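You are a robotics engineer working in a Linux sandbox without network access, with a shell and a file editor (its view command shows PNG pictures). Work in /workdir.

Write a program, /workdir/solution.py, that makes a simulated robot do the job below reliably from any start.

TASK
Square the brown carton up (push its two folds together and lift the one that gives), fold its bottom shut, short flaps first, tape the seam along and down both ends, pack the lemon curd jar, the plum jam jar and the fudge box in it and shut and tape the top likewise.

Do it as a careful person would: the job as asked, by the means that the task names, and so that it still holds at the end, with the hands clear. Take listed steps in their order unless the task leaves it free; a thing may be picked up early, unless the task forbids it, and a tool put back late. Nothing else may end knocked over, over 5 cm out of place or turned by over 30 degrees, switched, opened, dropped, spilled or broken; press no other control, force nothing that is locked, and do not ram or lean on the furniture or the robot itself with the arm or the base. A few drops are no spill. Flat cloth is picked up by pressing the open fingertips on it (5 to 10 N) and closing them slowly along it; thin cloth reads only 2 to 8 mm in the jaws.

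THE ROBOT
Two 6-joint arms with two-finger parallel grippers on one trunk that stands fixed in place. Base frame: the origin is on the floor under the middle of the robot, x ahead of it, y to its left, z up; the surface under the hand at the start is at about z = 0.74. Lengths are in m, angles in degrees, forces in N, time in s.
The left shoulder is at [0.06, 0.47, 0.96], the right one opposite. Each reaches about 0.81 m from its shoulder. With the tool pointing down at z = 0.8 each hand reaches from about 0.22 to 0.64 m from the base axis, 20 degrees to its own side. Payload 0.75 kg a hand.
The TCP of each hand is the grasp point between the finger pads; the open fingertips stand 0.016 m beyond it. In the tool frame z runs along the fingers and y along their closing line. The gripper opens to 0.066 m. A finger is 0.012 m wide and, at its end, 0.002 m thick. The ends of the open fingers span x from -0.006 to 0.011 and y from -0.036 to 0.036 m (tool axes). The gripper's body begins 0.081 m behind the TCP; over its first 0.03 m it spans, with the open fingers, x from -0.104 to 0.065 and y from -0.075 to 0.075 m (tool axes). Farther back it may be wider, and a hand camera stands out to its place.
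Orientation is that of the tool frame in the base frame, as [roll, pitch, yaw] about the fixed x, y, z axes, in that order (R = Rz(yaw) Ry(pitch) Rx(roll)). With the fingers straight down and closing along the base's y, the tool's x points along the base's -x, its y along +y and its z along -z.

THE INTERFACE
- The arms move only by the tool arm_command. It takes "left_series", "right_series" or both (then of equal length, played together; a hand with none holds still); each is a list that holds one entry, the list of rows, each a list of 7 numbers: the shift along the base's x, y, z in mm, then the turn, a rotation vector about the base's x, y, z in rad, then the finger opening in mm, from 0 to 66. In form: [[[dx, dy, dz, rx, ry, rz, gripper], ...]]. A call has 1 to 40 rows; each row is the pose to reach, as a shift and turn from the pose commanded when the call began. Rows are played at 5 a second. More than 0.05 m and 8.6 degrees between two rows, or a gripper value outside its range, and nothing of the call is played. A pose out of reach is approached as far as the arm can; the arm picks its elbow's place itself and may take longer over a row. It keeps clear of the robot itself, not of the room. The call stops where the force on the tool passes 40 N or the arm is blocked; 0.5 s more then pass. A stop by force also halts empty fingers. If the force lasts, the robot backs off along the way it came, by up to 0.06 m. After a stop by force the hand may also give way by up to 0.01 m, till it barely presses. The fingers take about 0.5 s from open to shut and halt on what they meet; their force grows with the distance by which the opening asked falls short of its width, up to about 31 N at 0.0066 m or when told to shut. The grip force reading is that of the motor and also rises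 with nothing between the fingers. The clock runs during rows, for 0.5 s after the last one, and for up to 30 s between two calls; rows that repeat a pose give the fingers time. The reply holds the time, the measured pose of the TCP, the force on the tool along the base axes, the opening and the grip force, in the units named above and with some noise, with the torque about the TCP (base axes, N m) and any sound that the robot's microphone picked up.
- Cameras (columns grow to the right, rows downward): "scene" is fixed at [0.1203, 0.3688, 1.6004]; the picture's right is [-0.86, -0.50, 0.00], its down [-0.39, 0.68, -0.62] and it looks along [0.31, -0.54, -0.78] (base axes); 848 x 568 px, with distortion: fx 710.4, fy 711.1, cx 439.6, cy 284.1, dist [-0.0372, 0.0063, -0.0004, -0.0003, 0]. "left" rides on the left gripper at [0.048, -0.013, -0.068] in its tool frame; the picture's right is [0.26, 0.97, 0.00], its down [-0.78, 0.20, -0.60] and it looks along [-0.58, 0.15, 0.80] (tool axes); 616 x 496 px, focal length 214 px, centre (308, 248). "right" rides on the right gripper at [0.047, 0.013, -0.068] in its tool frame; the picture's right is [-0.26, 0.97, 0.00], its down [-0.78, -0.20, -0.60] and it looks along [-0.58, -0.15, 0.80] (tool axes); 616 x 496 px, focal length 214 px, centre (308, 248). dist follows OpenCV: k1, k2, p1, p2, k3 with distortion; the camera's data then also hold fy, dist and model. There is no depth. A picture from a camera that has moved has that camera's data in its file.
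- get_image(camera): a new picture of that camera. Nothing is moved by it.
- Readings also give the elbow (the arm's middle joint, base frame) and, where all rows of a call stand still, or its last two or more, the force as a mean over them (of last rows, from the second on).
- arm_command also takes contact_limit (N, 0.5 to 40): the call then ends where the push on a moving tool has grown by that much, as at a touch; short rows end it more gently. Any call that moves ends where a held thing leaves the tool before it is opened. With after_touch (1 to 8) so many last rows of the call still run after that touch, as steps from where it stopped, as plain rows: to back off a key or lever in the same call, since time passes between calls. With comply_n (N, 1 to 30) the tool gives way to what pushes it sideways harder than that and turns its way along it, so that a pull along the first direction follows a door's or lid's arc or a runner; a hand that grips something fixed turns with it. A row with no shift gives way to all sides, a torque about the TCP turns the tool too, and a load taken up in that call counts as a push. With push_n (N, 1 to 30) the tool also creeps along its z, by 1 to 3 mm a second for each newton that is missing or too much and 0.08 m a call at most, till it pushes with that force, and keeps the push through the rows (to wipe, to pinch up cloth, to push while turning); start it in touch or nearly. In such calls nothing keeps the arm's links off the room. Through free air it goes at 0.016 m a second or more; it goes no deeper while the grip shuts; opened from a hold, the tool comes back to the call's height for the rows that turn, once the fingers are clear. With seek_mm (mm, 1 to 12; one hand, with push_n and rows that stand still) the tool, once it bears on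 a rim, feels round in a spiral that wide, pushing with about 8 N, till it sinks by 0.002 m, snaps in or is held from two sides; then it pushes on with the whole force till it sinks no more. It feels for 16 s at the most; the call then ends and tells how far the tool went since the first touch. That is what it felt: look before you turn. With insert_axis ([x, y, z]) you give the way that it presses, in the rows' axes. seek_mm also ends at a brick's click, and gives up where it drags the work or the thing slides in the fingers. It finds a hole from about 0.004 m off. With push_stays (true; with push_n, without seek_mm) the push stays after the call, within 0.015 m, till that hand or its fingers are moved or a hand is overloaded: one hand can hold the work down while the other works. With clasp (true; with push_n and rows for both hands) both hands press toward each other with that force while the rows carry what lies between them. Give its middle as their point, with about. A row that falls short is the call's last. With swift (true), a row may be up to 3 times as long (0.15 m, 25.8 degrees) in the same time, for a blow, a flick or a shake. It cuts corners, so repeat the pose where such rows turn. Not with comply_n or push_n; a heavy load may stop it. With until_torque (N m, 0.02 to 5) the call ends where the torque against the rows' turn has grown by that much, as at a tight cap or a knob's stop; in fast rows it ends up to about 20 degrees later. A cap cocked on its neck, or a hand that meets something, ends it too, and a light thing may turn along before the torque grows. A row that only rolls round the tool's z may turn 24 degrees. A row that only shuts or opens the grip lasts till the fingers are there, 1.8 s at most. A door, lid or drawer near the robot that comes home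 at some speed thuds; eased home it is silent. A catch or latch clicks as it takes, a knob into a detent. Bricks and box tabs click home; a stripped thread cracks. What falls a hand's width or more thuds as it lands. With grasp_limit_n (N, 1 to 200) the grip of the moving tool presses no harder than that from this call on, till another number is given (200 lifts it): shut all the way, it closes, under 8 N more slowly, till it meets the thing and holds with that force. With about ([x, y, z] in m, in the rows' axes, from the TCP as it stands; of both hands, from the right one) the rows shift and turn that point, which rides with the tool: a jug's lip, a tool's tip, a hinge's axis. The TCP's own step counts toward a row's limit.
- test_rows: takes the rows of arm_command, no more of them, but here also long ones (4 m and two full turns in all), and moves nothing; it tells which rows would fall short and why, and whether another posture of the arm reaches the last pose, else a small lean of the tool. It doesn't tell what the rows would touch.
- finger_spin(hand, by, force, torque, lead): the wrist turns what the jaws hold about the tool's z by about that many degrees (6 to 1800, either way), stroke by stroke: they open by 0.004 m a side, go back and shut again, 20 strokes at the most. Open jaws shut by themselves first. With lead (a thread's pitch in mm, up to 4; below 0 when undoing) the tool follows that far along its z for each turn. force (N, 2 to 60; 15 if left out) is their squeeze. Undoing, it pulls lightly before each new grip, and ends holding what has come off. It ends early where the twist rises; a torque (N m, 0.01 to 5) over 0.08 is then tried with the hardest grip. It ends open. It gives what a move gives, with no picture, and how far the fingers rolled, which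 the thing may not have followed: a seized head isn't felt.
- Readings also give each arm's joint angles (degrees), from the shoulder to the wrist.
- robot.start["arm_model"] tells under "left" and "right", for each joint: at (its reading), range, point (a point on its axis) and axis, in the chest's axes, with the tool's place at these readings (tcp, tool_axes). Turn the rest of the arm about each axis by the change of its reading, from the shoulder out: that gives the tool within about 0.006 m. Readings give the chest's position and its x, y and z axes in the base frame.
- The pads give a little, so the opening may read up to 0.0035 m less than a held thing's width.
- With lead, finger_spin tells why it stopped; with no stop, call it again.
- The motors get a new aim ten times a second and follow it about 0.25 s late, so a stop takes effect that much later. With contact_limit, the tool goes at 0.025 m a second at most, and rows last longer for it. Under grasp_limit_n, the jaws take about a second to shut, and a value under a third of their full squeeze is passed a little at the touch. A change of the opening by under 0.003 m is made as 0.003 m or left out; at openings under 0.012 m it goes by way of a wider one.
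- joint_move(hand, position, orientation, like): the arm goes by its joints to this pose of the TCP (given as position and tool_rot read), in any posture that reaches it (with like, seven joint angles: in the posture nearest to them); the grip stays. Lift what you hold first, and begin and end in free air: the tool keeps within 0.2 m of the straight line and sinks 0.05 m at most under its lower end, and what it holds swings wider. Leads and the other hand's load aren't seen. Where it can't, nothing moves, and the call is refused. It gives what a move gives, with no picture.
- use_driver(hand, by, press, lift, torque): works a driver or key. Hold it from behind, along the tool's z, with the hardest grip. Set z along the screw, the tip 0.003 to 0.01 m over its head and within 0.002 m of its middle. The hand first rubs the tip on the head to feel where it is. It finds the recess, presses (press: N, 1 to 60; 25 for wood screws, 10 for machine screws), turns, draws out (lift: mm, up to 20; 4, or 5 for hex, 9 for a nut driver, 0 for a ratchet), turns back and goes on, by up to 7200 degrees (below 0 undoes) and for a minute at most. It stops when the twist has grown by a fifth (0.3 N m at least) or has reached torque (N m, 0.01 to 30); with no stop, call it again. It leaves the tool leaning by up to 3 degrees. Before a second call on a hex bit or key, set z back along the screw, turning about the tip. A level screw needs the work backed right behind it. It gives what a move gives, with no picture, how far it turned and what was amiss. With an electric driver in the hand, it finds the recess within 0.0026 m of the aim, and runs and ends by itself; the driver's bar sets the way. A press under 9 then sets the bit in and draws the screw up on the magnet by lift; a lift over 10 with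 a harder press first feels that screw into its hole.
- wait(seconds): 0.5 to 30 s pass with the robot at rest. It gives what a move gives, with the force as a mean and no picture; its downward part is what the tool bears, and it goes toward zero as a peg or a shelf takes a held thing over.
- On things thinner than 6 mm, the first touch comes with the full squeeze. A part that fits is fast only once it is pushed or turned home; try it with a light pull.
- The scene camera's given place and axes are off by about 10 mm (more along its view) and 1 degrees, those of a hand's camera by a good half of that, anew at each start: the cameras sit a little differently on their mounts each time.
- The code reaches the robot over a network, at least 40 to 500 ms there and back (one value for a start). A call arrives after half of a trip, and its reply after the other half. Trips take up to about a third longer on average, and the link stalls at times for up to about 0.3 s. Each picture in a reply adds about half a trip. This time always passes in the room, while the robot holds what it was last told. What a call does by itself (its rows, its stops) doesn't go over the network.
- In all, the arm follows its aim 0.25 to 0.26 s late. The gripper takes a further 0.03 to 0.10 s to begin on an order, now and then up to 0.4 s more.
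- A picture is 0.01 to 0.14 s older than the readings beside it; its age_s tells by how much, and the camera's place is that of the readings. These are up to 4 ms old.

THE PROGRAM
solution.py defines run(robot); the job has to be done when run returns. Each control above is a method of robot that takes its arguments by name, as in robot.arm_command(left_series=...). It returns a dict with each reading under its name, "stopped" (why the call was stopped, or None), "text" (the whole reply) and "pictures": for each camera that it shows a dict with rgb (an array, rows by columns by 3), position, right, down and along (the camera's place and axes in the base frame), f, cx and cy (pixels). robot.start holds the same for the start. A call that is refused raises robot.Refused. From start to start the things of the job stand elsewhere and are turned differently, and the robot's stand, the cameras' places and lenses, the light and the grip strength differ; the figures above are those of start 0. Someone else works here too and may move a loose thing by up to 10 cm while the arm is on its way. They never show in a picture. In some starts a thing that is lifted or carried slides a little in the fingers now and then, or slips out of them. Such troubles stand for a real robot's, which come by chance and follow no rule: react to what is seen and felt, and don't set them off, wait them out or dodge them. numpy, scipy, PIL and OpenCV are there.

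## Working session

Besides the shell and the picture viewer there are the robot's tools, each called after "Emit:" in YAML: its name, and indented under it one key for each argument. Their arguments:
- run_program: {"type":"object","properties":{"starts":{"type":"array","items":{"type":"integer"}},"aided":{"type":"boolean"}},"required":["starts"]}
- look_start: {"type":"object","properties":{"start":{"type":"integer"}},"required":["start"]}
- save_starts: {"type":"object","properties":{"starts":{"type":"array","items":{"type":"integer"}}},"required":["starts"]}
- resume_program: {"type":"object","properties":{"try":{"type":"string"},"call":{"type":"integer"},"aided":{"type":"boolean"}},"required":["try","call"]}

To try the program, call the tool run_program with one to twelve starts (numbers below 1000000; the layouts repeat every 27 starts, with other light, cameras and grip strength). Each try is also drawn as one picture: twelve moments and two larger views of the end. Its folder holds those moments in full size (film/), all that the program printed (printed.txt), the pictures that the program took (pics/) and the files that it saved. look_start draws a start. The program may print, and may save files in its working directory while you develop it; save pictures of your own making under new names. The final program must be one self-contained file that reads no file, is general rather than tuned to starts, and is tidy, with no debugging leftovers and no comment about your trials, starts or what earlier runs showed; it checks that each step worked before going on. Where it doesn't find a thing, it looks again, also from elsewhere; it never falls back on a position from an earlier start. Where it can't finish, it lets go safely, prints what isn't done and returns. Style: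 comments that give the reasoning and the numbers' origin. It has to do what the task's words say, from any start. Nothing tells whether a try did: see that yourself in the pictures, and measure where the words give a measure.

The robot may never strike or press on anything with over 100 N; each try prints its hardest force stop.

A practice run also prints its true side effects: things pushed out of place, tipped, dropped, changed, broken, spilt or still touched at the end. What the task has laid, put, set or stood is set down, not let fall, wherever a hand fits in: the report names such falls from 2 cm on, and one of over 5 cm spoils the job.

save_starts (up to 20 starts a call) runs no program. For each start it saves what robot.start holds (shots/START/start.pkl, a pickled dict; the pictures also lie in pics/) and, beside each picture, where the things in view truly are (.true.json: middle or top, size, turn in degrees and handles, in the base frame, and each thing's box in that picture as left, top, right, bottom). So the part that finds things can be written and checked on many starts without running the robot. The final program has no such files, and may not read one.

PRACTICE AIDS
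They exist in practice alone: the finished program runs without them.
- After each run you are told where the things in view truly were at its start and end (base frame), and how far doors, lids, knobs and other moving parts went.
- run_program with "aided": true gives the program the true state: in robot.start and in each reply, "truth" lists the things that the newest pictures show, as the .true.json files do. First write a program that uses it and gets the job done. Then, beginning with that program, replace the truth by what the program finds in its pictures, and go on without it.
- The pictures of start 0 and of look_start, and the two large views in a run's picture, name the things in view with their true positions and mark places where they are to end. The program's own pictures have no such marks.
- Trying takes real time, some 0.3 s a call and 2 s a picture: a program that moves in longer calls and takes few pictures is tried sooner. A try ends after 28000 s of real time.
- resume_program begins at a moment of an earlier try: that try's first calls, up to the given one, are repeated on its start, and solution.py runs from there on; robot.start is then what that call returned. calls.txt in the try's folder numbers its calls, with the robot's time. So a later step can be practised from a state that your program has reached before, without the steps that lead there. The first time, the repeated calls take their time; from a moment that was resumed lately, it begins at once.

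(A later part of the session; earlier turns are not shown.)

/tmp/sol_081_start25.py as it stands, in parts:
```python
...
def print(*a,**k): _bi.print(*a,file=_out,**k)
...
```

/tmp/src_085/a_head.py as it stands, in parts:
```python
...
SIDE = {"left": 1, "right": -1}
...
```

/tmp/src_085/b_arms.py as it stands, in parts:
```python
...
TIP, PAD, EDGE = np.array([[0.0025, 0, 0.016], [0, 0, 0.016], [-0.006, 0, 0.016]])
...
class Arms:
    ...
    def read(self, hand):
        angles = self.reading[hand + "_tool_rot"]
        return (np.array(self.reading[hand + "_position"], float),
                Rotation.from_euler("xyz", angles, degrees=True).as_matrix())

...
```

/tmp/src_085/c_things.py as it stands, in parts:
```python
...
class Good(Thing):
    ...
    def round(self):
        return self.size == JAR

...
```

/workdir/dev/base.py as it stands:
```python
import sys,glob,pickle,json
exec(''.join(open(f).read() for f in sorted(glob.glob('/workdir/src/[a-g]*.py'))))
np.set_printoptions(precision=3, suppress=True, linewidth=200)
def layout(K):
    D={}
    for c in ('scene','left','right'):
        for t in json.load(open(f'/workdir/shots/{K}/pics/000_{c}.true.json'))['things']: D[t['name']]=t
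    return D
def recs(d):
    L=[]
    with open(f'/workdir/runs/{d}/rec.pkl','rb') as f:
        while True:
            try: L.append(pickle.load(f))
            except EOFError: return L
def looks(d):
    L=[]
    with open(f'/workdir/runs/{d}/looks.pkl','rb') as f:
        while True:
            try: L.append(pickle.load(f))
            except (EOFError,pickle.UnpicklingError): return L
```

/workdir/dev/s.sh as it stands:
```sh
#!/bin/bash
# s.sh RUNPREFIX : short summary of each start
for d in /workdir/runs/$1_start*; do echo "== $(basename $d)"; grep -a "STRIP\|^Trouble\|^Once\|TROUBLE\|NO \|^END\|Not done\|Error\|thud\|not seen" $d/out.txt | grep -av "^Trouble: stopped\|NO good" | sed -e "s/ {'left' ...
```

Emit:
run_program:
  starts: [19,20,21,22,23,24,26]
  aided: true

```text
start 19: the program ran to its end; ended at 538 s after 335 calls; force stops 0; side effects: none; picture: runs/089_start19/film.png
truly, at the start (base frame, m): brown carton middle [0.516, -0.228, 0.742], turned -96.0 degrees; lemon curd jar middle [0.487, -0.016, 0.772], turned 147.0 degrees; brown carton inside top [0.474, -0.224, 0.818], turned -96.0 degrees; plum jam jar middle [0.598, 0.056, 0.772], turned 88.0 degrees; fudge box middle [0.352, 0.023, 0.757], turned 90.0 degrees; brown carton back bottom flap middle [0.414, -0.368, 0.751], turned to 0.0 degrees (shut 90.0, open 0.0); brown carton right bottom flap middle [0.415, -0.399, 0.744], turned to -0.0 degrees (shut 90.0, open 0.0); brown carton front bottom flap middle [0.43, -0.219, 0.742], turned to 0.0 degrees (shut 90.0, open 0.0); brown carton back wall middle [0.5, -0.377, 0.751], turned to 178.0 degrees (shut 90.0, open 0.0); brown carton left bottom flap middle [0.437, -0.19, 0.748], turned to 0.0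 degrees (shut 90.0, open 0.0); brown carton right wall middle [0.497, -0.408, 0.744], turned to 2.0 degrees (shut 90.0, open 0.0); brown carton left wall middle [0.519, -0.198, 0.748], turned to 2.0 degrees (shut 90.0, open 0.0); brown carton back top flap middle [0.586, -0.386, 0.751], turned to 0.0 degrees (shut 90.0, open 0.0); brown carton right top flap middle [0.579, -0.416, 0.744], turned to -0.0 degrees (shut 90.0, open 0.0); brown carton front top flap middle [0.602, -0.237, 0.742], turned to 0.0 degrees (shut 90.0, open 0.0); brown carton left top flap middle [0.601, -0.207, 0.748], turned to 0.0 degrees (shut 90.0, open 0.0)
truly, at the end (base frame, m): brown carton middle [0.388, -0.008, 0.742], turned -87.0 degrees; lemon curd jar middle [0.373, -0.886, 0.772], turned 43.0 degrees; brown carton inside top [0.346, -0.01, 0.818], turned -87.0 degrees; plum jam jar middle [0.366, -0.774, 0.772], turned -10.0 degrees; fudge box middle [0.48, -0.774, 0.757], turned 18.0 degrees; red tape gun middle [0.479, -0.585, 0.769], turned 5.0 degrees; brown carton right bottom flap middle [0.314, -0.192, 0.744], turned to 0.0 degrees (shut 90.0, open 0.0); brown carton right wall middle [0.396, -0.188, 0.744], turned to 2.0 degrees (shut 90.0, open 0.0); brown carton back bottom flap middle [0.309, -0.162, 0.751], turned to 0.0 degrees (shut 90.0, open 0.0); brown carton back wall middle [0.395, -0.158, 0.751], turned to 178.0 degrees (shut 90.0, open 0.0); brown carton right top flap middle [0.479, -0.184, 0.744], turned to 0.1 degrees (shut 90.0, open 0.0); brown carton back top flap middle [0.481, -0.154, 0.751], turned to 0.3 degrees (shut 90.0, open 0.0)
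truly, parts that move: brown carton back bottom flap turns from 90 (shut) to 0 (open) degrees: 0 at the start, 0 to 0 on the way, 0 at the end; brown carton right bottom flap turns from 90 (shut) to 0 (open) degrees: -0 at the start, -0 to -0 on the way, 0 at the end; brown carton front bottom flap turns from 90 (shut) to 0 (open) degrees: 0 at the start, -0.1 to 0.1 on the way, 0.1 at the end; brown carton back wall turns from 90 (shut) to 0 (open) degrees: 178 at the start, 178 to 178 on the way, 178 at the end; brown carton left bottom flap turns from 90 (shut) to 0 (open) degrees: 0 at the start, 0 to 0.5 on the way, 0.2 at the end; brown carton right wall turns from 90 (shut) to 0 (open) degrees: 2 at the start, 2 to 2 on the way, 2 at the end; brown carton left wall turns from 90 (shut) to 0 (open) degrees: 2 at the start, 2 to 2 on the way, 2 at the end; brown carton back top flap turns from 90 (shut) to 0 (open) degrees: 0 at the start, 0 to 0.3 on the way, 0.3 at the end

start 20: the program ran to its end; ended at 2659 s after 1375 calls; force stops 0; side effects: gift carton back bottom is still touched; gift carton front bottom is still touched; gift gun is still touched; picture: runs/089_start20/film.png
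truly, at the start (base frame, m): brown carton middle [0.425, -0.115, 0.742], turned -84.0 degrees; lemon curd jar middle [0.33, 0.062, 0.772], turned -99.0 degrees; brown carton inside top [0.383, -0.119, 0.818], turned -84.0 degrees; plum jam jar middle [0.304, 0.166, 0.772], turned -125.0 degrees; fudge box middle [0.558, 0.117, 0.757], turned 162.0 degrees; brown carton left bottom flap middle [0.34, -0.093, 0.748], turned to 0.0 degrees (shut 90.0, open 0.0); brown carton front bottom flap middle [0.339, -0.124, 0.742], turned to 0.0 degrees (shut 90.0, open 0.0); brown carton left wall middle [0.422, -0.085, 0.748], turned to 2.0 degrees (shut 90.0, open 0.0); brown carton back bottom flap middle [0.355, -0.273, 0.751], turned to 0.0 degrees (shut 90.0, open 0.0); brown carton back wall middle [0.441, -0.264, 0.751], turned to 178.0 degrees (shut 90.0, open 0.0); brown carton right bottom flap middle [0.362, -0.303, 0.744], turned to -0.0 degrees (shut 90.0, open 0.0); brown carton right wall middle [0.444, -0.294, 0.744], turned to 2.0 degrees (shut 90.0, open 0.0); brown carton left top flap middle [0.504, -0.077, 0.748], turned to 0.0 degrees (shut 90.0, open 0.0); brown carton front top flap middle [0.511, -0.106, 0.742], turned to 0.0 degrees (shut 90.0, open 0.0); brown carton back top flap middle [0.526, -0.255, 0.751], turned to 0.0 degrees (shut 90.0, open 0.0); brown carton right top flap middle [0.526, -0.286, 0.744], turned to -0.0 degrees (shut 90.0, open 0.0)
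truly, at the end (base frame, m): brown carton middle [0.386, -0.143, 0.864], turned -13.0 degrees; lemon curd jar middle [0.362, -0.848, 0.772], turned 141.0 degrees; brown carton inside top [0.403, -0.068, 0.906], turned -13.0 degrees; plum jam jar middle [0.472, -0.74, 0.772], turned 177.0 degrees; fudge box middle [0.362, -0.738, 0.757], turned 31.0 degrees; brown carton left bottom flap middle [0.339, -0.054, 0.903], turned to 97.5 degrees (shut 90.0, open 0.0); brown carton back bottom flap middle [0.418, -0.032, 0.912], turned to 90.5 degrees (shut 90.0, open 0.0); brown carton front bottom flap middle [0.394, -0.106, 0.912], turned to 90.5 degrees (shut 90.0, open 0.0); red tape gun middle [0.563, -0.112, 1.112], turned -15.0 degrees; brown carton left wall middle [0.302, -0.044, 0.864], turned to 87.4 degrees (shut 90.0, open 0.0); brown carton back wall middle [0.427, 0.005, 0.864], turned to 92.6 degrees (shut 90.0, open 0.0); brown carton right bottom flap middle [0.474, -0.083, 0.904], turned to 96.8 degrees (shut 90.0, open 0.0); brown carton left top flap middle [0.302, -0.044, 0.781], turned to 0.0 degrees (shut 90.0, open 0.0); brown carton right wall middle [0.51, -0.093, 0.864], turned to 87.4 degrees (shut 90.0, open 0.0); brown carton front top flap middle [0.386, -0.142, 0.778], turned to 0.7 degrees (shut 90.0, open 0.0); brown carton right top flap middle [0.51, -0.094, 0.781], turned to -0.0 degrees (shut 90.0, open 0.0)
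truly, parts that move: brown carton left bottom flap turns from 90 (shut) to 0 (open) degrees: 0 at the start, 0 to 169.4 on the way, 97.5 at the end; brown carton front bottom flap turns from 90 (shut) to 0 (open) degrees: 0 at the start, -2.4 to 90.5 on the way, 90.5 at the end; brown carton left wall turns from 90 (shut) to 0 (open) degrees: 2 at the start, 2 to 135 on the way, 87.4 at the end; brown carton back bottom flap turns from 90 (shut) to 0 (open) degrees: 0 at the start, 0 to 90.5 on the way, 90.5 at the end; brown carton back wall turns from 90 (shut) to 0 (open) degrees: 178 at the start, 45 to 178 on the way, 92.6 at the end; brown carton right bottom flap turns from 90 (shut) to 0 (open) degrees: -0 at the start, -0 to 167.6 on the way, 96.8 at the end; brown carton right wall turns from 90 (shut) to 0 (open) degrees: 2 at the start, 2 to 135 on the way, 87.4 at the end; brown carton left top flap turns from 90 (shut) to 0 (open) degrees: 0 at the start, 0 to 0 on the way, 0 at the end

start 21: the program ran to its end; ended at 779 s after 450 calls; force stops 0; side effects: none; picture: runs/089_start21/film.png
truly, at the start (base frame, m): brown carton middle [0.511, -0.148, 0.742], turned -100.0 degrees; lemon curd jar middle [0.326, -0.086, 0.772], turned -69.0 degrees; brown carton inside top [0.47, -0.141, 0.818], turned -100.0 degrees; plum jam jar middle [0.6, 0.033, 0.772], turned -49.0 degrees; fudge box middle [0.455, 0.045, 0.757], turned 108.0 degrees; brown carton left bottom flap middle [0.435, -0.104, 0.748], turned to 0.0 degrees (shut 90.0, open 0.0); brown carton front bottom flap middle [0.426, -0.133, 0.742], turned to 0.0 degrees (shut 90.0, open 0.0); brown carton back bottom flap middle [0.4, -0.281, 0.751], turned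 to 0.0 degrees (shut 90.0, open 0.0); brown carton right bottom flap middle [0.399, -0.311, 0.744], turned to -0.0 degrees (shut 90.0, open 0.0); brown carton left wall middle [0.516, -0.118, 0.748], turned to 2.0 degrees (shut 90.0, open 0.0); brown carton back wall middle [0.486, -0.296, 0.751], turned to 178.0 degrees (shut 90.0, open 0.0); brown carton right wall middle [0.48, -0.325, 0.744], turned to 2.0 degrees (shut 90.0, open 0.0); brown carton left top flap middle [0.598, -0.132, 0.748], turned to 0.0 degrees (shut 90.0, open 0.0); brown carton back top flap middle [0.571, -0.31, 0.751], turned to 0.0 degrees (shut 90.0, open 0.0); brown carton right top flap middle [0.562, -0.339, 0.744], turned to -0.0 degrees (shut 90.0, open 0.0); brown carton front top flap middle [0.596, -0.163, 0.742], turned to 0.0 degrees (shut 90.0, open 0.0)
truly, at the end (base frame, m): brown carton middle [0.348, -0.159, 0.79], turned 155.0 degrees; red tape gun middle [0.451, -0.583, 0.769], turned 22.0 degrees; brown carton front top flap middle [0.364, -0.125, 0.838], turned to 90.3 degrees (shut 90.0, open 0.0); brown carton left top flap middle [0.439, -0.119, 0.83], turned to 96.5 degrees (shut 90.0, open 0.0); brown carton left wall middle [0.474, -0.133, 0.79], turned to 87.4 degrees (shut 90.0, open 0.0); brown carton right top flap middle [0.315, -0.058, 0.834], turned to 90.0 degrees (shut 90.0, open 0.0); brown carton back top flap middle [0.39, -0.052, 0.838], turned to 90.3 degrees (shut 90.0, open 0.0)
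truly, parts that move: brown carton left bottom flap turns from 90 (shut) to 0 (open) degrees: 0 at the start, 0 to 169 on the way, 89.8 at the end; brown carton front bottom flap turns from 90 (shut) to 0 (open) degrees: 0 at the start, -2.5 to 90.4 on the way, 90 at the end; brown carton back bottom flap turns from 90 (shut) to 0 (open) degrees: 0 at the start, -1.5 to 90.4 on the way, 90 at the end; brown carton right bottom flap turns from 90 (shut) to 0 (open) degrees: -0 at the start, -0 to 168.2 on the way, 89.7 at the end; brown carton left wall turns from 90 (shut) to 0 (open) degrees: 2 at the start, 2 to 135 on the way, 87.4 at the end; brown carton back wall turns from 90 (shut) to 0 (open) degrees: 178 at the start, 45 to 178 on the way, 92.6 at the end; brown carton right wall turns from 90 (shut) to 0 (open) degrees: 2 at the start, 2 to 135 on the way, 87.4 at the end; brown carton left top flap turns from 90 (shut) to 0 (open) degrees: 0 at the start, 0 to 168.6 on the way, 96.5 at the end

start 22: the program ran to its end; ended at 896 s after 457 calls; force stops 0; side effects: none; picture: runs/089_start22/film.png
truly, at the start (base frame, m): brown carton middle [0.409, -0.076, 0.742], turned -75.0 degrees; lemon curd jar middle [0.311, 0.141, 0.772], turned 156.0 degrees; brown carton inside top [0.369, -0.087, 0.818], turned -75.0 degrees; plum jam jar middle [0.527, 0.098, 0.772], turned -154.0 degrees; fudge box middle [0.431, 0.176, 0.757], turned 88.0 degrees; brown carton left bottom flap middle [0.322, -0.069, 0.748], turned to 0.0 degrees (shut 90.0, open 0.0); brown carton front bottom flap middle [0.326, -0.099, 0.742], turned to 0.0 degrees (shut 90.0, open 0.0); brown carton back bottom flap middle [0.365, -0.244, 0.751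], turned to 0.0 degrees (shut 90.0, open 0.0); brown carton left wall middle [0.402, -0.047, 0.748], turned to 2.0 degrees (shut 90.0, open 0.0); brown carton back wall middle [0.448, -0.221, 0.751], turned to 178.0 degrees (shut 90.0, open 0.0); brown carton right bottom flap middle [0.376, -0.272, 0.744], turned to -0.0 degrees (shut 90.0, open 0.0); brown carton right wall middle [0.456, -0.25, 0.744], turned to 2.0 degrees (shut 90.0, open 0.0); brown carton left top flap middle [0.481, -0.026, 0.748], turned to 0.0 degrees (shut 90.0, open 0.0); brown carton front top flap middle [0.493, -0.054, 0.742], turned to 0.0 degrees (shut 90.0, open 0.0); brown carton back top flap middle [0.532, -0.199, 0.751], turned to 0.0 degrees (shut 90.0, open 0.0); brown carton right top flap middle [0.536, -0.229, 0.744], turned to -0.0 degrees (shut 90.0, open 0.0)
truly, at the end (base frame, m): brown carton middle [0.344, -0.162, 0.79], turned 155.0 degrees; red tape gun middle [0.491, -0.47, 0.769], turned 36.0 degrees; brown carton front top flap middle [0.361, -0.127, 0.838], turned to 90.3 degrees (shut 90.0, open 0.0); brown carton left top flap middle [0.436, -0.122, 0.83], turned to 95.8 degrees (shut 90.0, open 0.0); brown carton left wall middle [0.471, -0.136, 0.79], turned to 87.4 degrees (shut 90.0, open 0.0); brown carton right top flap middle [0.312, -0.06, 0.834], turned to 90.0 degrees (shut 90.0, open 0.0); brown carton back top flap middle [0.387, -0.055, 0.838], turned to 90.3 degrees (shut 90.0, open 0.0); brown carton right wall middle [0.277, -0.046, 0.79], turned to 87.4 degrees (shut 90.0, open 0.0)
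truly, parts that move: brown carton left bottom flap turns from 90 (shut) to 0 (open) degrees: 0 at the start, 0 to 169.2 on the way, 89.8 at the end; brown carton front bottom flap turns from 90 (shut) to 0 (open) degrees: 0 at the start, -3.3 to 90.5 on the way, 90 at the end; brown carton back bottom flap turns from 90 (shut) to 0 (open) degrees: 0 at the start, 0 to 90.4 on the way, 90 at the end; brown carton left wall turns from 90 (shut) to 0 (open) degrees: 2 at the start, 2 to 135 on the way, 87.4 at the end; brown carton back wall turns from 90 (shut) to 0 (open) degrees: 178 at the start, 45 to 178 on the way, 92.6 at the end; brown carton right bottom flap turns from 90 (shut) to 0 (open) degrees: -0 at the start, -0 to 166.1 on the way, 89.7 at the end; brown carton right wall turns from 90 (shut) to 0 (open) degrees: 2 at the start, 2 to 135 on the way, 87.4 at the end; brown carton left top flap turns from 90 (shut) to 0 (open) degrees: 0 at the start, 0 to 168.8 on the way, 95.8 at the end

start 23: the program ran to its end; ended at 2948 s after 1453 calls; force stops 0; side effects: none; picture: runs/089_start23/film.png
truly, at the start (base frame, m): brown carton middle [0.398, -0.055, 0.742], turned -103.0 degrees; lemon curd jar middle [0.295, 0.125, 0.772], turned 153.0 degrees; brown carton inside top [0.357, -0.046, 0.818], turned -103.0 degrees; plum jam jar middle [0.435, 0.204, 0.772], turned -59.0 degrees; fudge box middle [0.546, 0.124, 0.757], turned -6.0 degrees; brown carton left bottom flap middle [0.325, -0.007, 0.748], turned to 0.0 degrees (shut 90.0, open 0.0); brown carton left wall middle [0.405, -0.026, 0.748], turned to 2.0 degrees (shut 90.0, open 0.0); brown carton front bottom flap middle [0.314, -0.035, 0.742], turned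 to 0.0 degrees (shut 90.0, open 0.0); brown carton back bottom flap middle [0.279, -0.181, 0.751], turned to 0.0 degrees (shut 90.0, open 0.0); brown carton right bottom flap middle [0.276, -0.211, 0.744], turned to -0.0 degrees (shut 90.0, open 0.0); brown carton left top flap middle [0.485, -0.045, 0.748], turned to 0.0 degrees (shut 90.0, open 0.0); brown carton back wall middle [0.363, -0.201, 0.751], turned to 178.0 degrees (shut 90.0, open 0.0); brown carton right wall middle [0.356, -0.231, 0.744], turned to 2.0 degrees (shut 90.0, open 0.0); brown carton front top flap middle [0.482, -0.075, 0.742], turned to 0.0 degrees (shut 90.0, open 0.0); brown carton back top flap middle [0.447, -0.221, 0.751], turned to 0.0 degrees (shut 90.0, open 0.0); brown carton right top flap middle [0.436, -0.25, 0.744], turned to -0.0 degrees (shut 90.0, open 0.0)
truly, at the end (base frame, m): brown carton middle [0.422, -0.17, 0.864], turned -9.0 degrees; lemon curd jar middle [0.355, -0.771, 0.772], turned 49.0 degrees; brown carton inside top [0.434, -0.094, 0.906], turned -9.0 degrees; plum jam jar middle [0.452, -0.677, 0.772], turned 159.0 degrees; fudge box middle [0.358, -0.663, 0.757], turned -104.0 degrees; red tape gun middle [0.439, -0.514, 0.769], turned -15.0 degrees; brown carton front bottom flap middle [0.428, -0.132, 0.912], turned to 90.4 degrees (shut 90.0, open 0.0); brown carton left bottom flap middle [0.369, -0.085, 0.903], turned to 97.3 degrees (shut 90.0, open 0.0); brown carton front top flap middle [0.422, -0.169, 0.778], turned to 0.3 degrees (shut 90.0, open 0.0); brown carton left wall middle [0.331, -0.078, 0.864], turned to 87.4 degrees (shut 90.0, open 0.0); brown carton right bottom flap middle [0.505, -0.103, 0.904], turned to 96.9 degrees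 (shut 90.0, open 0.0); brown carton back bottom flap middle [0.446, -0.057, 0.912], turned to 90.5 degrees (shut 90.0, open 0.0); brown carton right wall middle [0.543, -0.111, 0.864], turned to 87.4 degrees (shut 90.0, open 0.0); brown carton left top flap middle [0.331, -0.078, 0.782], turned to 0.0 degrees (shut 90.0, open 0.0)
truly, parts that move: brown carton left bottom flap turns from 90 (shut) to 0 (open) degrees: 0 at the start, 0 to 168.7 on the way, 97.3 at the end; brown carton left wall turns from 90 (shut) to 0 (open) degrees: 2 at the start, 2 to 135 on the way, 87.4 at the end; brown carton front bottom flap turns from 90 (shut) to 0 (open) degrees: 0 at the start, -1.9 to 90.5 on the way, 90.4 at the end; brown carton back bottom flap turns from 90 (shut) to 0 (open) degrees: 0 at the start, 0 to 90.5 on the way, 90.5 at the end; brown carton right bottom flap turns from 90 (shut) to 0 (open) degrees: -0 at the start, -0 to 166.3 on the way, 96.9 at the end; brown carton left top flap turns from 90 (shut) to 0 (open) degrees: 0 at the start, 0 to 0 on the way, 0 at the end; brown carton back wall turns from 90 (shut) to 0 (open) degrees: 178 at the start, 45 to 178 on the way, 92.6 at the end; brown carton right wall turns from 90 (shut) to 0 (open) degrees: 2 at the start, 2 to 135 on the way, 87.4 at the end

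start 24: the program ran to its end; ended at 802 s after 434 calls; force stops 0; side effects: none; picture: runs/089_start24/film.png
truly, at the start (base frame, m): brown carton middle [0.366, -0.131, 0.742], turned -92.0 degrees; lemon curd jar middle [0.314, 0.168, 0.772], turned 81.0 degrees; brown carton inside top [0.324, -0.13, 0.818], turned -92.0 degrees; plum jam jar middle [0.59, -0.029, 0.772], turned 49.0 degrees; fudge box middle [0.463, 0.082, 0.757], turned 105.0 degrees; brown carton back wall middle [0.36, -0.281, 0.751], turned to 178.0 degrees (shut 90.0, open 0.0); brown carton left wall middle [0.367, -0.101, 0.748], turned to 2.0 degrees (shut 90.0, open 0.0); brown carton front top flap middle [0.452, -0.134, 0.742], turned to 0.0 degrees (shut 90.0, open 0.0); brown carton back top flap middle [0.446, -0.284, 0.751], turned to 0.0 degrees (shut 90.0, open 0.0); brown carton left top flap middle [0.449, -0.104, 0.748], turned to 0.0 degrees (shut 90.0, open 0.0); brown carton front bottom flap middle [0.279, -0.128, 0.742], turned to 0.0 degrees (shut 90.0, open 0.0); brown carton back bottom flap middle [0.274, -0.278, 0.751], turned to 0.0 degrees (shut 90.0, open 0.0); brown carton left bottom flap middle [0.284, -0.098, 0.748], turned to 0.0 degrees (shut 90.0, open 0.0); red tape gun middle [0.46, -0.494, 0.769], turned 10.0 degrees; carton leaflet middle [0.781, -0.137, 0.873], turned -97.0 degrees
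truly, at the end (base frame, m): brown carton middle [0.34, -0.156, 0.79], turned 154.0 degrees; red tape gun middle [0.465, -0.492, 0.769], turned 10.0 degrees; brown carton front top flap middle [0.357, -0.121, 0.838], turned to 90.3 degrees (shut 90.0, open 0.0); brown carton left top flap middle [0.432, -0.116, 0.831], turned to 95.4 degrees (shut 90.0, open 0.0); brown carton left wall middle [0.467, -0.131, 0.79], turned to 87.4 degrees (shut 90.0, open 0.0); brown carton right top flap middle [0.31, -0.054, 0.834], turned to 90.0 degrees (shut 90.0, open 0.0); brown carton back top flap middle [0.385, -0.049, 0.838], turned to 90.3 degrees (shut 90.0, open 0.0)
truly, parts that move: brown carton back wall turns from 90 (shut) to 0 (open) degrees: 178 at the start, 45 to 178 on the way, 92.6 at the end; brown carton left wall turns from 90 (shut) to 0 (open) degrees: 2 at the start, 2 to 135 on the way, 87.4 at the end; brown carton front top flap turns from 90 (shut) to 0 (open) degrees: 0 at the start, -67.4 to 90.4 on the way, 90.3 at the end; brown carton back top flap turns from 90 (shut) to 0 (open) degrees: 0 at the start, -59.4 to 90.4 on the way, 90.3 at the end; brown carton left top flap turns from 90 (shut) to 0 (open) degrees: 0 at the start, 0 to 167.6 on the way, 95.4 at the end; brown carton front bottom flap turns from 90 (shut) to 0 (open) degrees: 0 at the start, -2.9 to 90.5 on the way, 90 at the end; brown carton back bottom flap turns from 90 (shut) to 0 (open) degrees: 0 at the start, 0 to 90.4 on the way, 90 at the end; brown carton left bottom flap turns from 90 (shut) to 0 (open) degrees: 0 at the start, 0 to 169 on the way, 89.7 at the end

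start 26: the program ran to its end; ended at 998 s after 507 calls; force stops 0; side effects: none; picture: runs/089_start26/film.png
truly, at the start (base frame, m): lemon curd jar middle [0.349, 0.218, 0.772], turned -124.0 degrees; brown carton inside top [0.366, -0.074, 0.818], turned -96.0 degrees; plum jam jar middle [0.496, 0.131, 0.772], turned -8.0 degrees; fudge box middle [0.63, 0.078, 0.757], turned 176.0 degrees; brown carton back wall middle [0.391, -0.228, 0.751], turned to 178.0 degrees (shut 90.0, open 0.0); brown carton back bottom flap middle [0.305, -0.219, 0.751], turned to 0.0 degrees (shut 90.0, open 0.0); brown carton right wall middle [0.388, -0.258, 0.744], turned to 2.0 degrees (shut 90.0, open 0.0); brown carton back top flap middle [0.477, -0.237, 0.751], turned to 0.0 degrees (shut 90.0, open 0.0); brown carton right bottom flap middle [0.306, -0.249, 0.744], turned to -0.0 degrees (shut 90.0, open 0.0); brown carton left wall middle [0.411, -0.049, 0.748], turned to 2.0 degrees (shut 90.0, open 0.0); brown carton front bottom flap middle [0.322, -0.07, 0.742], turned to 0.0 degrees (shut 90.0, open 0.0); brown carton right top flap middle [0.47, -0.267, 0.744], turned to -0.0 degrees (shut 90.0, open 0.0); brown carton left bottom flap middle [0.329, -0.04, 0.748], turned to 0.0 degrees (shut 90.0, open 0.0); brown carton front top flap middle [0.494, -0.089, 0.742], turned to 0.0 degrees (shut 90.0, open 0.0); brown carton left top flap middle [0.493, -0.058, 0.748], turned to 0.0 degrees (shut 90.0, open 0.0); red tape gun middle [0.44, -0.506, 0.769], turned 10.0 degrees
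truly, at the end (base frame, m): brown carton middle [0.352, -0.161, 0.79], turned 156.0 degrees; red tape gun middle [0.442, -0.505, 0.769], turned 10.0 degrees; brown carton front top flap middle [0.368, -0.126, 0.838], turned to 90.3 degrees (shut 90.0, open 0.0); brown carton left top flap middle [0.443, -0.119, 0.829], turned to 97.2 degrees (shut 90.0, open 0.0); brown carton right top flap middle [0.319, -0.06, 0.834], turned to 90.0 degrees (shut 90.0, open 0.0); brown carton left wall middle [0.478, -0.133, 0.79], turned to 87.5 degrees (shut 90.0, open 0.0); brown carton back top flap middle [0.394, -0.053, 0.838], turned to 90.3 degrees (shut 90.0, open 0.0); brown carton right wall middle [0.283, -0.045, 0.79], turned to 87.5 degrees (shut 90.0, open 0.0)
truly, parts that move: brown carton back wall turns from 90 (shut) to 0 (open) degrees: 178 at the start, 45 to 178 on the way, 92.5 at the end; brown carton back bottom flap turns from 90 (shut) to 0 (open) degrees: 0 at the start, 0 to 90.5 on the way, 90 at the end; brown carton right wall turns from 90 (shut) to 0 (open) degrees: 2 at the start, 2 to 135 on the way, 87.5 at the end; brown carton back top flap turns from 90 (shut) to 0 (open) degrees: 0 at the start, -54.9 to 90.3 on the way, 90.3 at the end; brown carton right bottom flap turns from 90 (shut) to 0 (open) degrees: -0 at the start, -0 to 169.3 on the way, 89.7 at the end; brown carton left wall turns from 90 (shut) to 0 (open) degrees: 2 at the start, 2 to 135 on the way, 87.5 at the end; brown carton front bottom flap turns from 90 (shut) to 0 (open) degrees: 0 at the start, -2 to 90.5 on the way, 90 at the end; brown carton right top flap turns from 90 (shut) to 0 (open) degrees: -0 at the start, -0.1 to 92.1 on the way, 90 at the end
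```

```bash
cd /workdir; bash dev/s.sh 089 9
```

```text
== 089_start19
Trouble: the fudge box is not where it was
[70] TROUBLE in ['pick', 'move_good', 'clear_goods'] 1162 stopped in row 6 (left hand): the held thing left the tool; the commanded pose is now the measured one
Trouble: the left fingertips have slid onto the flat carton
Trouble: the left fingertips have slid onto the flat carton
Trouble: the left fingertips have slid onto the flat carton
Trouble: the left fingertips have slid onto the flat carton
Trouble: the left fingertips have slid onto the flat carton
Trouble: the left fingertips have slid onto the flat carton
Trouble: the left fingertips have slid onto the flat carton
== 089_start20
[229] TROUBLE in ['strip_whole', 'tape', 'tape_bottom'] 1923 a pose was out of reach
Trouble: a pose was out of reach
Once more, since the roller does not come to the carton's near edge
Once more, since the roller does not come to the carton's near edge
Once more, since the roller does not come to the carton's near edge
Once more, since the roller does not come to the carton's near edge
Trouble: the roller does not come to the carton's near edge
Once more, since the roller does not come to the carton's near edge
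Once more, since the roller does not come to the carton's near edge
== 089_start21
[246] STRIP near ..5##### ###########998887777 999997.. far
[447] STRIP near 666689## ########999988777777 98999### far
END {'bottom': True, 'top': True} 779.3
== 089_start22
[251] STRIP near ..6##### #############9988788 99888511 far
[454] STRIP near 67789### ###########998887788 77889### far
END {'bottom': True, 'top': True} 895.4
== 089_start23
[250] TROUBLE in ['strip_whole', 'tape', 'tape_bottom'] 1923 a pose was out of reach
Trouble: a pose was out of reach
Trouble: the right hand cannot reach [ 0.57 -0.24  0.99]
Trouble: the right hand cannot reach [ 0.58 -0.24  0.99]
Trouble: the right hand cannot reach [ 0.59 -0.24  0.99]
Trouble: the right hand cannot reach [ 0.6  -0.24  0.99]
[619] NO gun_in_hand  r s0.60 u0 [ 0  0 -1 -8  0  0] 
Once more, since the gun is not seen in the fingers
[654] NO gun_in_hand  r s0.58 u0 [ 0  0 -1 -7 -3  0] 
== 089_start24
[227] STRIP near ..6##### ##########9998877766 99987511 far
[431] STRIP near 77889### #########99988776667 8899#### far
END {'bottom': True, 'top': True} 801.9
== 089_start26
[275] STRIP near ..8##### #########99999887776 9988731. far
[310] TROUBLE in ['pick', 'pack', 'pack_and_close'] 1162 stopped in row 6 (right hand): the held thing left the tool; the commanded pose is now the measured one
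[504] STRIP near 77789### ########999888777767 888999## far
END {'bottom': True, 'top': True} 997.4
```

```bash
cd /workdir && cat > /tmp/q.py <<'E'
exec(open('/workdir/dev/base.py').read())
import sys
run=sys.argv[1]; R=recs(run)
for i in range(int(sys.argv[2]),int(sys.argv[3])):
    n,kw,r=R[i]
    if n!='arm_command': continue
    L={t['name']:t for t in r.get('truth',[])}; c=L.get('brown carton'); w=L.get('brown carton right wall') or L.get('brown carton left wall')
    o=f"{i} "
    for h in SIDE:
        if h+'_series' in kw: o+=f"{h[0]} {np.round(np.array(r[h+'_position'])*1000,1)} F{np.round(r[h+'_wrist_force']).astype(int)} "
    print(o,c and (c['centre'],c['yaw']),w and w.get('now'),[l[:200] for l in r['text'].splitlines() if 'reach' in l])
E
cp /tmp/q.py dev/cl.py; grep -a "carton\|Trouble" runs/089_start19/out.txt | grep -av "good" | cut -c1-170 | head -12; grep -a "gun\|carton\|Trouble\|roller" runs/089_start20/out.txt | cut -c1-190 | sed -n '12,26p';  grep -a "gun\|carton\|Trouble\|roller" runs/089_start23/out.txt | cut -c1-190 | sed -n '12,28p'
```

```text
[6] look carton flat lrlrlr s0.86 u53 [  0.519  -0.314 -99.743] d[ 11 -11] -3.8 ang [1 1 0 1 0] | lw=2 
Trouble: the fudge box is not where it was
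[22] look carton flat lrlrlr s0.94 u15 [  0.509  -0.303 -97.539] 
Trouble: stopped in row 6 (left hand): the held thing left the tool; the commanded pose is now the measured one
[83] look carton flat lrlrlr s0.96 u4 [  0.508  -0.303 -97.079] 
[127] look carton flat r s0.94 u2 [  0.503  -0.312 -96.904] d[ -5 -10] -0.9 ang [2 0 0 0 0] | C[0.516, -0.228, 0.742] y-96 t0 lw=2 
[132] look carton flat r s0.94 u1 [  0.4    -0.116 -89.375] d[ 0 -9] -1.0 ang [2 0 0 0 0] | C[0.398, -0.032, 0.742] y-88 t0 lw=2 
[135] look carton flat lr s0.95 u3 [  0.398  -0.11  -89.167] d[-2 -3] -0.8 ang [1 0 0 0 0] | C[0.398, -0.032, 0.742] y-88 t0 lw=2 
Trouble: the left fingertips have slid onto the flat carton
[151] look carton flat lrlrlr s0.97 u4 [  0.39   -0.093 -87.603] d[-3 -2] -0.6 ang [3 0 0 0 0] | lw=2 
[158] look carton flat lr s0.93 u1 [  0.393  -0.094 -87.426] d[-1 -3] -0.4 ang [2 0 0 0 0] | C[0.39, -0.016, 0.742] y-87 t0 lw=2 
Trouble: the left fingertips have slid onto the flat carton
[151] look carton creased lr s0.95 u3 [  0.393  -0.081 -18.79 ] d[-9  1] 1.2 ang [88  1 93  0 94] | C[0.373, -0.153, 0.864] y-20 t90 fbf=1 lbf=99 rbf=97 lw=87 
[157] look carton bottom shut lr s0.97 u2 [  0.392  -0.081 -17.003] d[-8  1] 0.8 ang [88 90 94 90 94] | C[0.374, -0.154, 0.864] y-18 t90 lbf=99 bbf=90 fbf=90 lw=87 rbf=97 btf=1 
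[160] look gun  r s0.95 u1 [ 0.424 -0.546 23.957] d[-4  4] 1 tilt 0 z 0.769
[162] look gun  r s0.88 u0 [ 0.423 -0.545 24.25 ] d[-5  5] 1 tilt 0 z 0.769
[171] look gun_in_hand  r s0.87 u1 [ -6   0  -2  -8 -74  -3] 
[172] look carton bottom shut l s0.86 u1 [  0.395  -0.082 -18.355] d[-5  0] -0.6 ang [88 90 94 90 94] | C[0.374, -0.154, 0.864] y-18 t90 lbf=99 bbf=90 fbf=90 lw=87 rbf=97 btf=1 
[175] look gun_in_hand  r s0.77 u0 [ 0  1 -1  6 -3 -7] 
[178] look roller  l s0.79 u0 [0 5 5 0 0 0] 
[228] look gun  r s0.93 u1 [ 0.425 -0.541 23.531] d[-5  5] 1 tilt 0 z 0.769
Trouble: a pose was out of reach
[239] look carton bottom ajar lrlrlr s0.93 u29 [  0.401  -0.085 -15.092] d[-8  1] 0.1 ang [88 79 94 76 96] | C[0.386, -0.159, 0.864] y-15 t90 bbf=90 lbf=99 fbf=90 lw=87 rbf=97 
[239] look carton bottom shut lrlrlr s0.98 u5 [  0.402  -0.084 -15.294] d[-7  2] -0.1 ang [88 90 94 90 95] | C[0.386, -0.159, 0.864] y-15 t90 bbf=90 lbf=99 fbf=90 lw=87 rbf=97 
[239] look gun  lrlrlr s0.96 u4 [ 0.424 -0.537 23.746] 
[243] look gun  r s0.94 u2 [ 0.426 -0.544 23.795] d[-4  2] 1 tilt 0 z 0.769
[245] look gun  r s0.91 u1 [ 0.424 -0.542 23.722] d[-6  4] 1 tilt 0 z 0.769
[172] look carton creased lr s0.84 u2 [  0.391  -0.081 -19.337] d[ 0 -1] 1.1 ang [88  0 93  0 94] | C[0.361, -0.151, 0.864] y-20 t90 lbf=106 rbf=106 lw=87 ftf=-2 btf=1 
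[178] look carton bottom shut lr s0.89 u3 [  0.402  -0.085 -19.068] d[3 0] -0.3 ang [88 90 94 90 94] | C[0.371, -0.156, 0.864] y-19 t90 lbf=98 bbf=90 fbf=90 lw=88 rbf=96 
[181] look gun  r s0.95 u1 [  0.457  -0.467 -11.737] d[ 4 -2] 0 tilt 0 z 0.769
[183] look gun  r s0.87 u0 [  0.457  -0.466 -11.581] d[ 4 -1] 0 tilt 0 z 0.769
[192] look gun_in_hand  r s0.86 u0 [ -2   0  -2  -7 -59 -13] 
[193] look carton bottom shut l s0.85 u1 [  0.402  -0.085 -19.742] d[ 3 -1] -1.0 ang [88 90 94 90 94] | C[0.371, -0.156, 0.864] y-19 t90 lbf=98 bbf=90 fbf=90 lw=88 rbf=96 
[196] look gun_in_hand  r s0.68 u1 [  0   0   0 -16   9  12] 
[199] look roller  l s0.74 u0 [3 3 7 0 0 0] 
[249] look gun  r s0.94 u0 [  0.466  -0.472 -12.425] d[ 3 -3] 1 tilt 0 z 0.769
Trouble: a pose was out of reach
[260] look carton bottom ajar lrlrlr s0.89 u18 [  0.408  -0.087 -17.058] d[2 1] -0.5 ang [88 56 94 81 95] | C[0.381, -0.161, 0.864] y-17 t90 bbf=90 lbf=98 lw=88 fbf=90 rbf=96 
[260] look carton bottom shut lrlrlr s0.96 u5 [  0.408  -0.087 -17.103] d[2 2] -0.5 ang [88 90 94 90 94] | C[0.381, -0.161, 0.864] y-17 t90 bbf=90 lbf=98 lw=88 fbf=90 rbf=96 
[260] look gun  lrlrlr s0.91 u3 [  0.466  -0.464 -12.762] 
[264] look gun  r s0.92 u4 [  0.47   -0.471 -12.671] d[ 7 -2] 0 tilt 0 z 0.769
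[266] look gun  r s0.89 u1 [  0.47   -0.469 -12.593] d[7 0] 0 tilt 0 z 0.769
[276] look gun_in_hand  r s0.85 u1 [  -8    0   -3  -11 -103   -5] 
[277] look carton bottom shut l s0.78 u1 [  0.411  -0.088 -17.731] d[5 0] -1.2 ang [89 90 94 90 94] | C[0.381, -0.161, 0.864] y-17 t90 lbf=98 bbf=90 fbf=90 lw=87 rbf=96 
```

```bash
cd /workdir && python3 dev/cl.py 089_start19 133 143; python3 dev/cl.py 089_start19 156 166;  echo; python3 dev/cl.py 089_start20 229 230; python3 dev/cl.py 089_start23 250 251; grep -a "END" runs/089_start19/out.txt | cut -c1-250; grep -an "flat lr " runs/089_start21/out.txt | cut -c1-50
```

```text
133 l [405.9  92.6 858.2] F[-5  4  2] r [ 404.6 -317.   851.8] F[ 8  1 -3]  ([0.398, -0.032, 0.742], -88.0) 2.0 []
136 l [398.1  93.5 780.9] F[ 1 -1  2] r [ 405.9 -313.8  780.1] F[2 1 3]  ([0.398, -0.032, 0.742], -88.0) 2.0 []
137 l [397.4  94.3 767. ] F[0 1 2] r [ 404.4 -308.4  769.7] F[2 0 3]  ([0.398, -0.032, 0.742], -88.0) 2.0 []
138 l [394.   96.8 751.3] F[-2  2  6] r [ 398.1 -312.2  752.9] F[-2  1  4]  ([0.398, -0.032, 0.742], -88.0) 2.0 []
139 l [389.   64.9 759.8] F[-4  4  4] r [ 397.6 -312.6  752.8] F[7 1 0]  ([0.398, -0.032, 0.742], -88.0) 2.0 []
140 l [389.6  63.8 758.1] F[ 2  0 11]  ([0.398, -0.032, 0.742], -88.0) 2.0 []
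141 l [381.4  92.  769.5] F[ 5 -4 -5] r [ 395.2 -338.2  778.8] F[ 6  0 -6]  ([0.39, -0.016, 0.742], -87.0) 2.0 []
142 l [ 387.7   90.2 1023.2] F[ 0  0 -3] r [ 400.4 -341.9 1024. ] F[ 1  1 -4]  ([0.39, -0.016, 0.742], -87.0) 2.0 []
156 l [385.4 110.9 850.1] F[ 6 -5 -4] r [ 401.9 -297.6  859.3] F[ 1 -1  2]  None 2.0 []
159 l [383.8 107.5 781.8] F[0 0 2] r [ 401.5 -298.1  775.5] F[-3 -1  3]  ([0.39, -0.016, 0.742], -87.0) 2.0 []
160 l [383.3 107.9 769.9] F[-1  1  3] r [ 401.3 -293.2  767.4] F[-4 -1  4]  ([0.39, -0.016, 0.742], -87.0) 2.0 []
161 l [379.3 110.5 751.7] F[-1  1  4] r [ 400.5 -296.4  752. ] F[2 0 5]  ([0.39, -0.016, 0.742], -87.0) 2.0 []
162 l [378.5  79.2 760.9] F[-4  2  3] r [ 399.1 -297.7  752.3] F[ 5  2 -1]  ([0.39, -0.016, 0.742], -87.0) 2.0 []
163 l [378.6  78.8 758.7] F[ 0 -1  9]  ([0.39, -0.017, 0.742], -87.0) 2.0 []
164 l [370.9 106.4 772.6] F[ 5 -5 -6] r [ 397.5 -322.1  777.5] F[ 6  2 -7]  ([0.383, -0.004, 0.742], -86.0) 2.0 []
165 l [ 378.5  106.7 1023.8] F[ 1 -1 -4] r [ 405.3 -326.1 1022.8] F[ 0  1 -4]  ([0.383, -0.004, 0.742], -86.0) 2.0 []

229 l [ 234.2  -28.  1000.3] F[-2  8 -1] r [ 584.  -271.9  987.5] F[ 0  0 -4]  ([0.386, -0.159, 0.864], -15.0) 87.4 ['right hand out of reach, approached as far as the arm can: row 28 (row 28: the arm is stretched; short by 0.014 m and 8.0 degrees)']
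250 l [234.1 -23.5 999.5] F[-1  4  1] r [ 565.  -257.5  993.8] F[-6  1  2]  ([0.381, -0.161, 0.864], -17.0) 87.5 ['right hand out of reach, approached as far as the arm can: row 20 (row 20: the arm is stretched; short by 0.008 m and 5.0 degrees)']
END {} 538.2 {'left': array([-0.496, -0.559,  0.   ,  0.858,  2.404, -1.082,  2.987]), 'right': array([-1.32 , -1.42 ,  0.   ,  1.345,  2.951, -0.068,  0.784])}
30:[117] look carton flat lr s0.93 u2 [  0.409  -0
```

```bash
cd /workdir && cat > dev/sq.py <<'E'
exec(open('/workdir/dev/base.py').read())
import sys,re
for d in [d for p in sys.argv[1:] for d in sorted(glob.glob(f'/workdir/runs/{p}*'))]:
    run=d.split('/')[-1]
    if not glob.glob(d+'/rec.pkl'): continue
    R=recs(run); txt=open(d+'/out.txt',errors='ignore').read()
    for k in [int(x) for x in re.findall(r'\[(\d+)\] look carton flat lr s',txt)][:3]:
        # first call with only left after the look
        try: j=next(i for i in range(k,k+8) if R[i][0]=='arm_command' and 'right_series' not in R[i][1])
        except (StopIteration,IndexError): continue
        o=run[4:]+' '
        for i in range(j-2,j+2):
            n,kw,r=R[i]; L={t['name']:t for t in r.get('truth',[])}; c=L.get('brown carton') or L.get('brown carton back wall') or L.get('brown carton inside')
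            if 'left_position' not in r: continue
            p=np.array(r['left_position'])*1000; F=np.round(r['left_wrist_force']).astype(int); Rr=Rotation.from_euler('xyz',r['left_tool_rot'],degrees=True).as_matrix(); tip=p+1000*Rr@TIP
            cy=1000*(c.get('centre') or c['top'])[1] if c else 0
            if i==j-2: t0=tip; c0=cy
            o+=f"| dy{tip[1]-t0[1]:.0f} dz{tip[2]-t0[2]:.1f} F{F[1]},{F[2]} c{cy-c0:.0f} cz{np.array(kw['left_series'][0])[-1,2]:.0f} "
        print(o,f'z0 {t0[2]:.0f}')
E
python3 dev/sq.py 089 086 082
```

```text
start19 | dy0 dz0.0 F2,6 c0 cz-18 | dy-32 dz8.5 F4,4 c0 cz13 | dy-33 dz6.9 F0,11 c0 cz-12 | dy-4 dz18.0 F-4,-5 c16 cz32  z0 738
start19 | dy0 dz0.0 F1,4 c0 cz-18 | dy-31 dz9.3 F2,3 c0 cz11 | dy-32 dz7.1 F-1,9 c-1 cz-11 | dy-4 dz20.8 F-5,-6 c12 cz32  z0 739
start20 | dy0 dz0.0 F4,12 c0 cz-28 | dy-30 dz1.3 F7,4 c-13 cz10 | dy-30 dz0.5 F-6,5 c-13 cz-12 | dy-30 dz1.1 F13,3 c-13 cz21  z0 740
start21 | dy0 dz0.0 F1,9 c0 cz-28 | dy-29 dz2.3 F6,4 c-11 cz12 | dy-28 dz-0.2 F-1,10 c-12 cz-12 | dy-28 dz-0.3 F16,3 c-11 cz21  z0 740
start22 | dy0 dz0.0 F4,13 c0 cz-26 | dy-29 dz2.0 F6,4 c-12 cz9 | dy-28 dz-0.2 F-1,10 c-13 cz-11 | dy-28 dz-0.2 F15,1 c-12 cz19  z0 738
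start23 | dy0 dz0.0 F3,11 c0 cz-27 | dy-28 dz1.1 F5,3 c-13 cz9 | dy-28 dz0.3 F-4,8 c-13 cz-11 | dy-28 dz-0.2 F13,2 c-13 cz19  z0 740
start24 | dy0 dz0.0 F4,11 c0 cz-24 | dy-28 dz1.9 F6,4 c-12 cz10 | dy-28 dz-0.1 F-4,8 c-12 cz-11 | dy-28 dz-0.2 F15,1 c-12 cz20  z0 740
start26 | dy0 dz0.0 F2,13 c0 cz-31 | dy-24 dz0.4 F8,6 c-9 cz8 | dy-24 dz0.3 F-3,10 c-10 cz-12 | dy-24 dz0.5 F12,-1 c-9 cz21  z0 744
start12 | dy0 dz0.0 F5,16 c0 cz-29 | dy-26 dz0.4 F7,5 c-12 cz13 | dy-26 dz0.1 F-5,8 c-12 cz-12 | dy-26 dz0.2 F13,2 c-11 cz20  z0 741
start13 | dy0 dz0.0 F4,12 c0 cz-31 | dy-27 dz0.2 F6,5 c-12 cz10 | dy-27 dz0.3 F-5,9 c-12 cz-12 | dy-27 dz0.2 F13,4 c-12 cz20  z0 745
start14 | dy0 dz0.0 F4,13 c0 cz-22 | dy-29 dz3.0 F7,6 c-11 cz10 | dy-27 dz0.7 F-2,8 c-11 cz-10 | dy-28 dz1.0 F13,-1 c-10 cz19  z0 742
start15 | dy0 dz0.0 F5,11 c0 cz-29 | dy-29 dz0.9 F5,4 c-12 cz10 | dy-29 dz0.4 F-5,9 c-12 cz-12 | dy-28 dz0.6 F12,2 c-12 cz21  z0 746
start16 | dy0 dz0.0 F4,17 c0 cz-23 | dy-30 dz0.7 F4,4 c-13 cz8 | dy-29 dz0.2 F-8,5 c-13 cz-10 | dy-29 dz-0.0 F12,0 c-12 cz19  z0 742
start17 | dy0 dz0.0 F0,10 c0 cz-28 | dy-31 dz1.2 F5,4 c-13 cz10 | dy-30 dz0.3 F-6,6 c-13 cz-12 | dy-29 dz-0.0 F13,1 c-11 cz20  z0 740
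start18 | dy0 dz0.0 F0,6 c0 cz-28 | dy-29 dz0.2 F6,4 c-13 cz7 | dy-29 dz0.4 F-4,9 c-14 cz-11 | dy-29 dz0.3 F14,4 c-14 cz19  z0 749
start28 | dy0 dz0.0 F5,11 c0 cz-28 | dy-24 dz0.0 F10,8 c-7 cz8 | dy-26 dz-0.1 F-4,9 c-8 cz-12 | dy-26 dz0.2 F14,1 c-8 cz20  z0 741
start29 | dy0 dz0.0 F0,9 c0 cz-26 | dy-29 dz2.4 F6,3 c-11 cz12 | dy-27 dz-0.5 F-7,6 c-11 cz-12 | dy-27 dz-0.4 F13,-1 c-10 cz20  z0 737
start30 | dy0 dz0.0 F6,18 c0 cz-29 | dy-26 dz2.6 F7,4 c-11 cz18 | dy-24 dz0.3 F-3,7 c-11 cz-12 | dy-24 dz0.4 F11,0 c-10 cz21  z0 738
start32 | dy0 dz0.0 F2,12 c0 cz-28 | dy-28 dz1.7 F4,4 c-13 cz15 | dy-27 dz-0.0 F-4,7 c-12 cz-12 | dy-26 dz0.4 F13,0 c-10 cz22  z0 742
start33 | dy0 dz0.0 F0,5 c0 cz-26 | dy-31 dz3.3 F5,4 c-13 cz7 | dy-28 dz0.1 F-2,8 c-13 cz-11 | dy-29 dz0.4 F14,-1 c-12 cz18  z0 738
start35 | dy0 dz0.0 F4,14 c0 cz-28 | dy-30 dz0.7 F6,4 c-14 cz13 | dy-30 dz0.5 F-6,7 c-14 cz-12 | dy-30 dz0.7 F14,4 c-13 cz20  z0 735
start37 | dy0 dz0.0 F2,10 c0 cz-28 | dy-26 dz-0.5 F8,7 c-11 cz9 | dy-27 dz-0.2 F-5,8 c-11 cz-11 | dy-26 dz-0.5 F13,3 c-10 cz21  z0 741
```

```bash
cd /workdir && cat > /tmp/q.py <<'E'
exec(open('/workdir/dev/base.py').read())
import sys,re
for d in [d for p in ('089','086','082') for d in sorted(glob.glob(f'/workdir/runs/{p}*'))]:
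    run=d.split('/')[-1]
    if not glob.glob(d+'/rec.pkl'): continue
    R=recs(run); txt=open(d+'/out.txt',errors='ignore').read()
    ks=[int(x) for x in re.findall(r'\[(\d+)\] look carton flat lr s',txt)]
    if not ks: continue
    cmd={h:R[0][2][h+'_position'][2] for h in SIDE}; E={h:{} for h in SIDE}
    for i,(n,kw,r) in enumerate(R[:ks[-1]+12]):
        if n!='arm_command': continue
        for h in SIDE:
            if h+'_series' in kw:
                rows=np.array(kw[h+'_series'][0]); cmd[h]+=rows[-1,2]/1000; dz=rows[-1,2]-(rows[-3,2] if len(rows)>2 else 0)
                E[h][i]=(dz,1000*(r[h+'_position'][2]-cmd[h]),r[h+'_position'][2])
        if r['stopped'] or 'out of reach' in r['text']: cmd={h:r[h+'_position'][2] for h in SIDE}
    try: k=next(k for k in ks if any(R[i][0]=='arm_command' and 'right_series' not in R[i][1] for i in range(k,k+8)))
    except StopIteration: continue
    o=run[4:]
    for h in SIDE:
        v=np.array([e for i,e in E[h].items() if i<k and e[2]>0.8])
        o+=f" | {h[0]} up {np.median(v[v[:,0]>10,1]):.0f} down {np.median(v[v[:,0]<-10,1]):.0f} sq {[round(e[1]) for i,e in E[h].items() if k<i<k+6]}"
    print(o)
E
python3 /tmp/q.py 2>&1 | grep start
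```

```text
start19 | l up -11 down 4 sq [13, 12, 14, 10, 20] | r up -16 down 2 sq [10, 9, 9, 6]
start20 | l up -11 down 2 sq [4, 2, 10, 1, 13] | r up -14 down 3 sq [6, 5, 6, 5]
start21 | l up -20 down 2 sq [3, 3, 13, 3, 13] | r up -17 down 3 sq [4, 1, 8, 5]
start22 | l up -12 down 3 sq [3, 3, 10, 3, 11] | r up -11 down 4 sq [7, 4, 7, 6]
start23 | l up -12 down 3 sq [3, 2, 9, 2, 12] | r up -13 down 2 sq [6, 5, 8, 6]
start24 | l up -12 down 2 sq [7, 6, 11, 3, 12] | r up -11 down 2 sq [6, 5, 8, 6]
start26 | l up -12 down 3 sq [0, 0, 8, 1, 13] | r up -12 down 0 sq [7, 7, 6, 5]
start12 | l up -10 down 4 sq [2, 2, 13, 1, 13] | r up -11 down 2 sq [6, 6, 8, 5]
start13 | l up -11 down 2 sq [0, 0, 11, 1, 13] | r up -14 down 3 sq [5, 4, 9, 6]
start14 | l up -15 down 3 sq [7, 5, 9, 2, 10] | r up -12 down 2 sq [3, 3, 10, 7]
start15 | l up -13 down 2 sq [3, 3, 11, 1, 13] | r up -11 down 1 sq [7, 7, 9, 5]
start16 | l up -14 down 2 sq [6, 2, 8, 1, 11] | r up -14 down 1 sq [4, 4, 8, 7]
start17 | l up -14 down 4 sq [3, 2, 10, 2, 13] | r up -13 down 1 sq [7, 6, 7, 5]
start18 | l up -10 down 3 sq [2, 3, 8, 1, 12] | r up -17 down 3 sq [7, 5, 9, 5]
start28 | l up -9 down -0 sq [3, 0, 9, 1, 13] | r up -12 down 2 sq [5, 4, 7, 4]
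start29 | l up -14 down 6 sq [5, 5, 13, 4, 13] | r up -15 down 2 sq [4, 3, 8, 5]
start30 | l up -1 down 5 sq [3, 3, 19, 4, 13] | r up -15 down 2 sq [6, 5, 7, 5]
start32 | l up -9 down 3 sq [3, 3, 15, 2, 12] | r up -14 down 4 sq [4, 2, 9, 6]
start33 | l up -15 down 3 sq [4, 4, 8, 4, 11] | r up -11 down 0 sq [6, 5, 8, 6]
start35 | l up -8 down 4 sq [3, 2, 14, 1, 13] | r up -15 down 2 sq [4, 2, 7, 5]
start37 | l up -16 down 1 sq [2, 0, 11, 1, 12] | r up -9 down 4 sq [7, 7, 8, 5]
```

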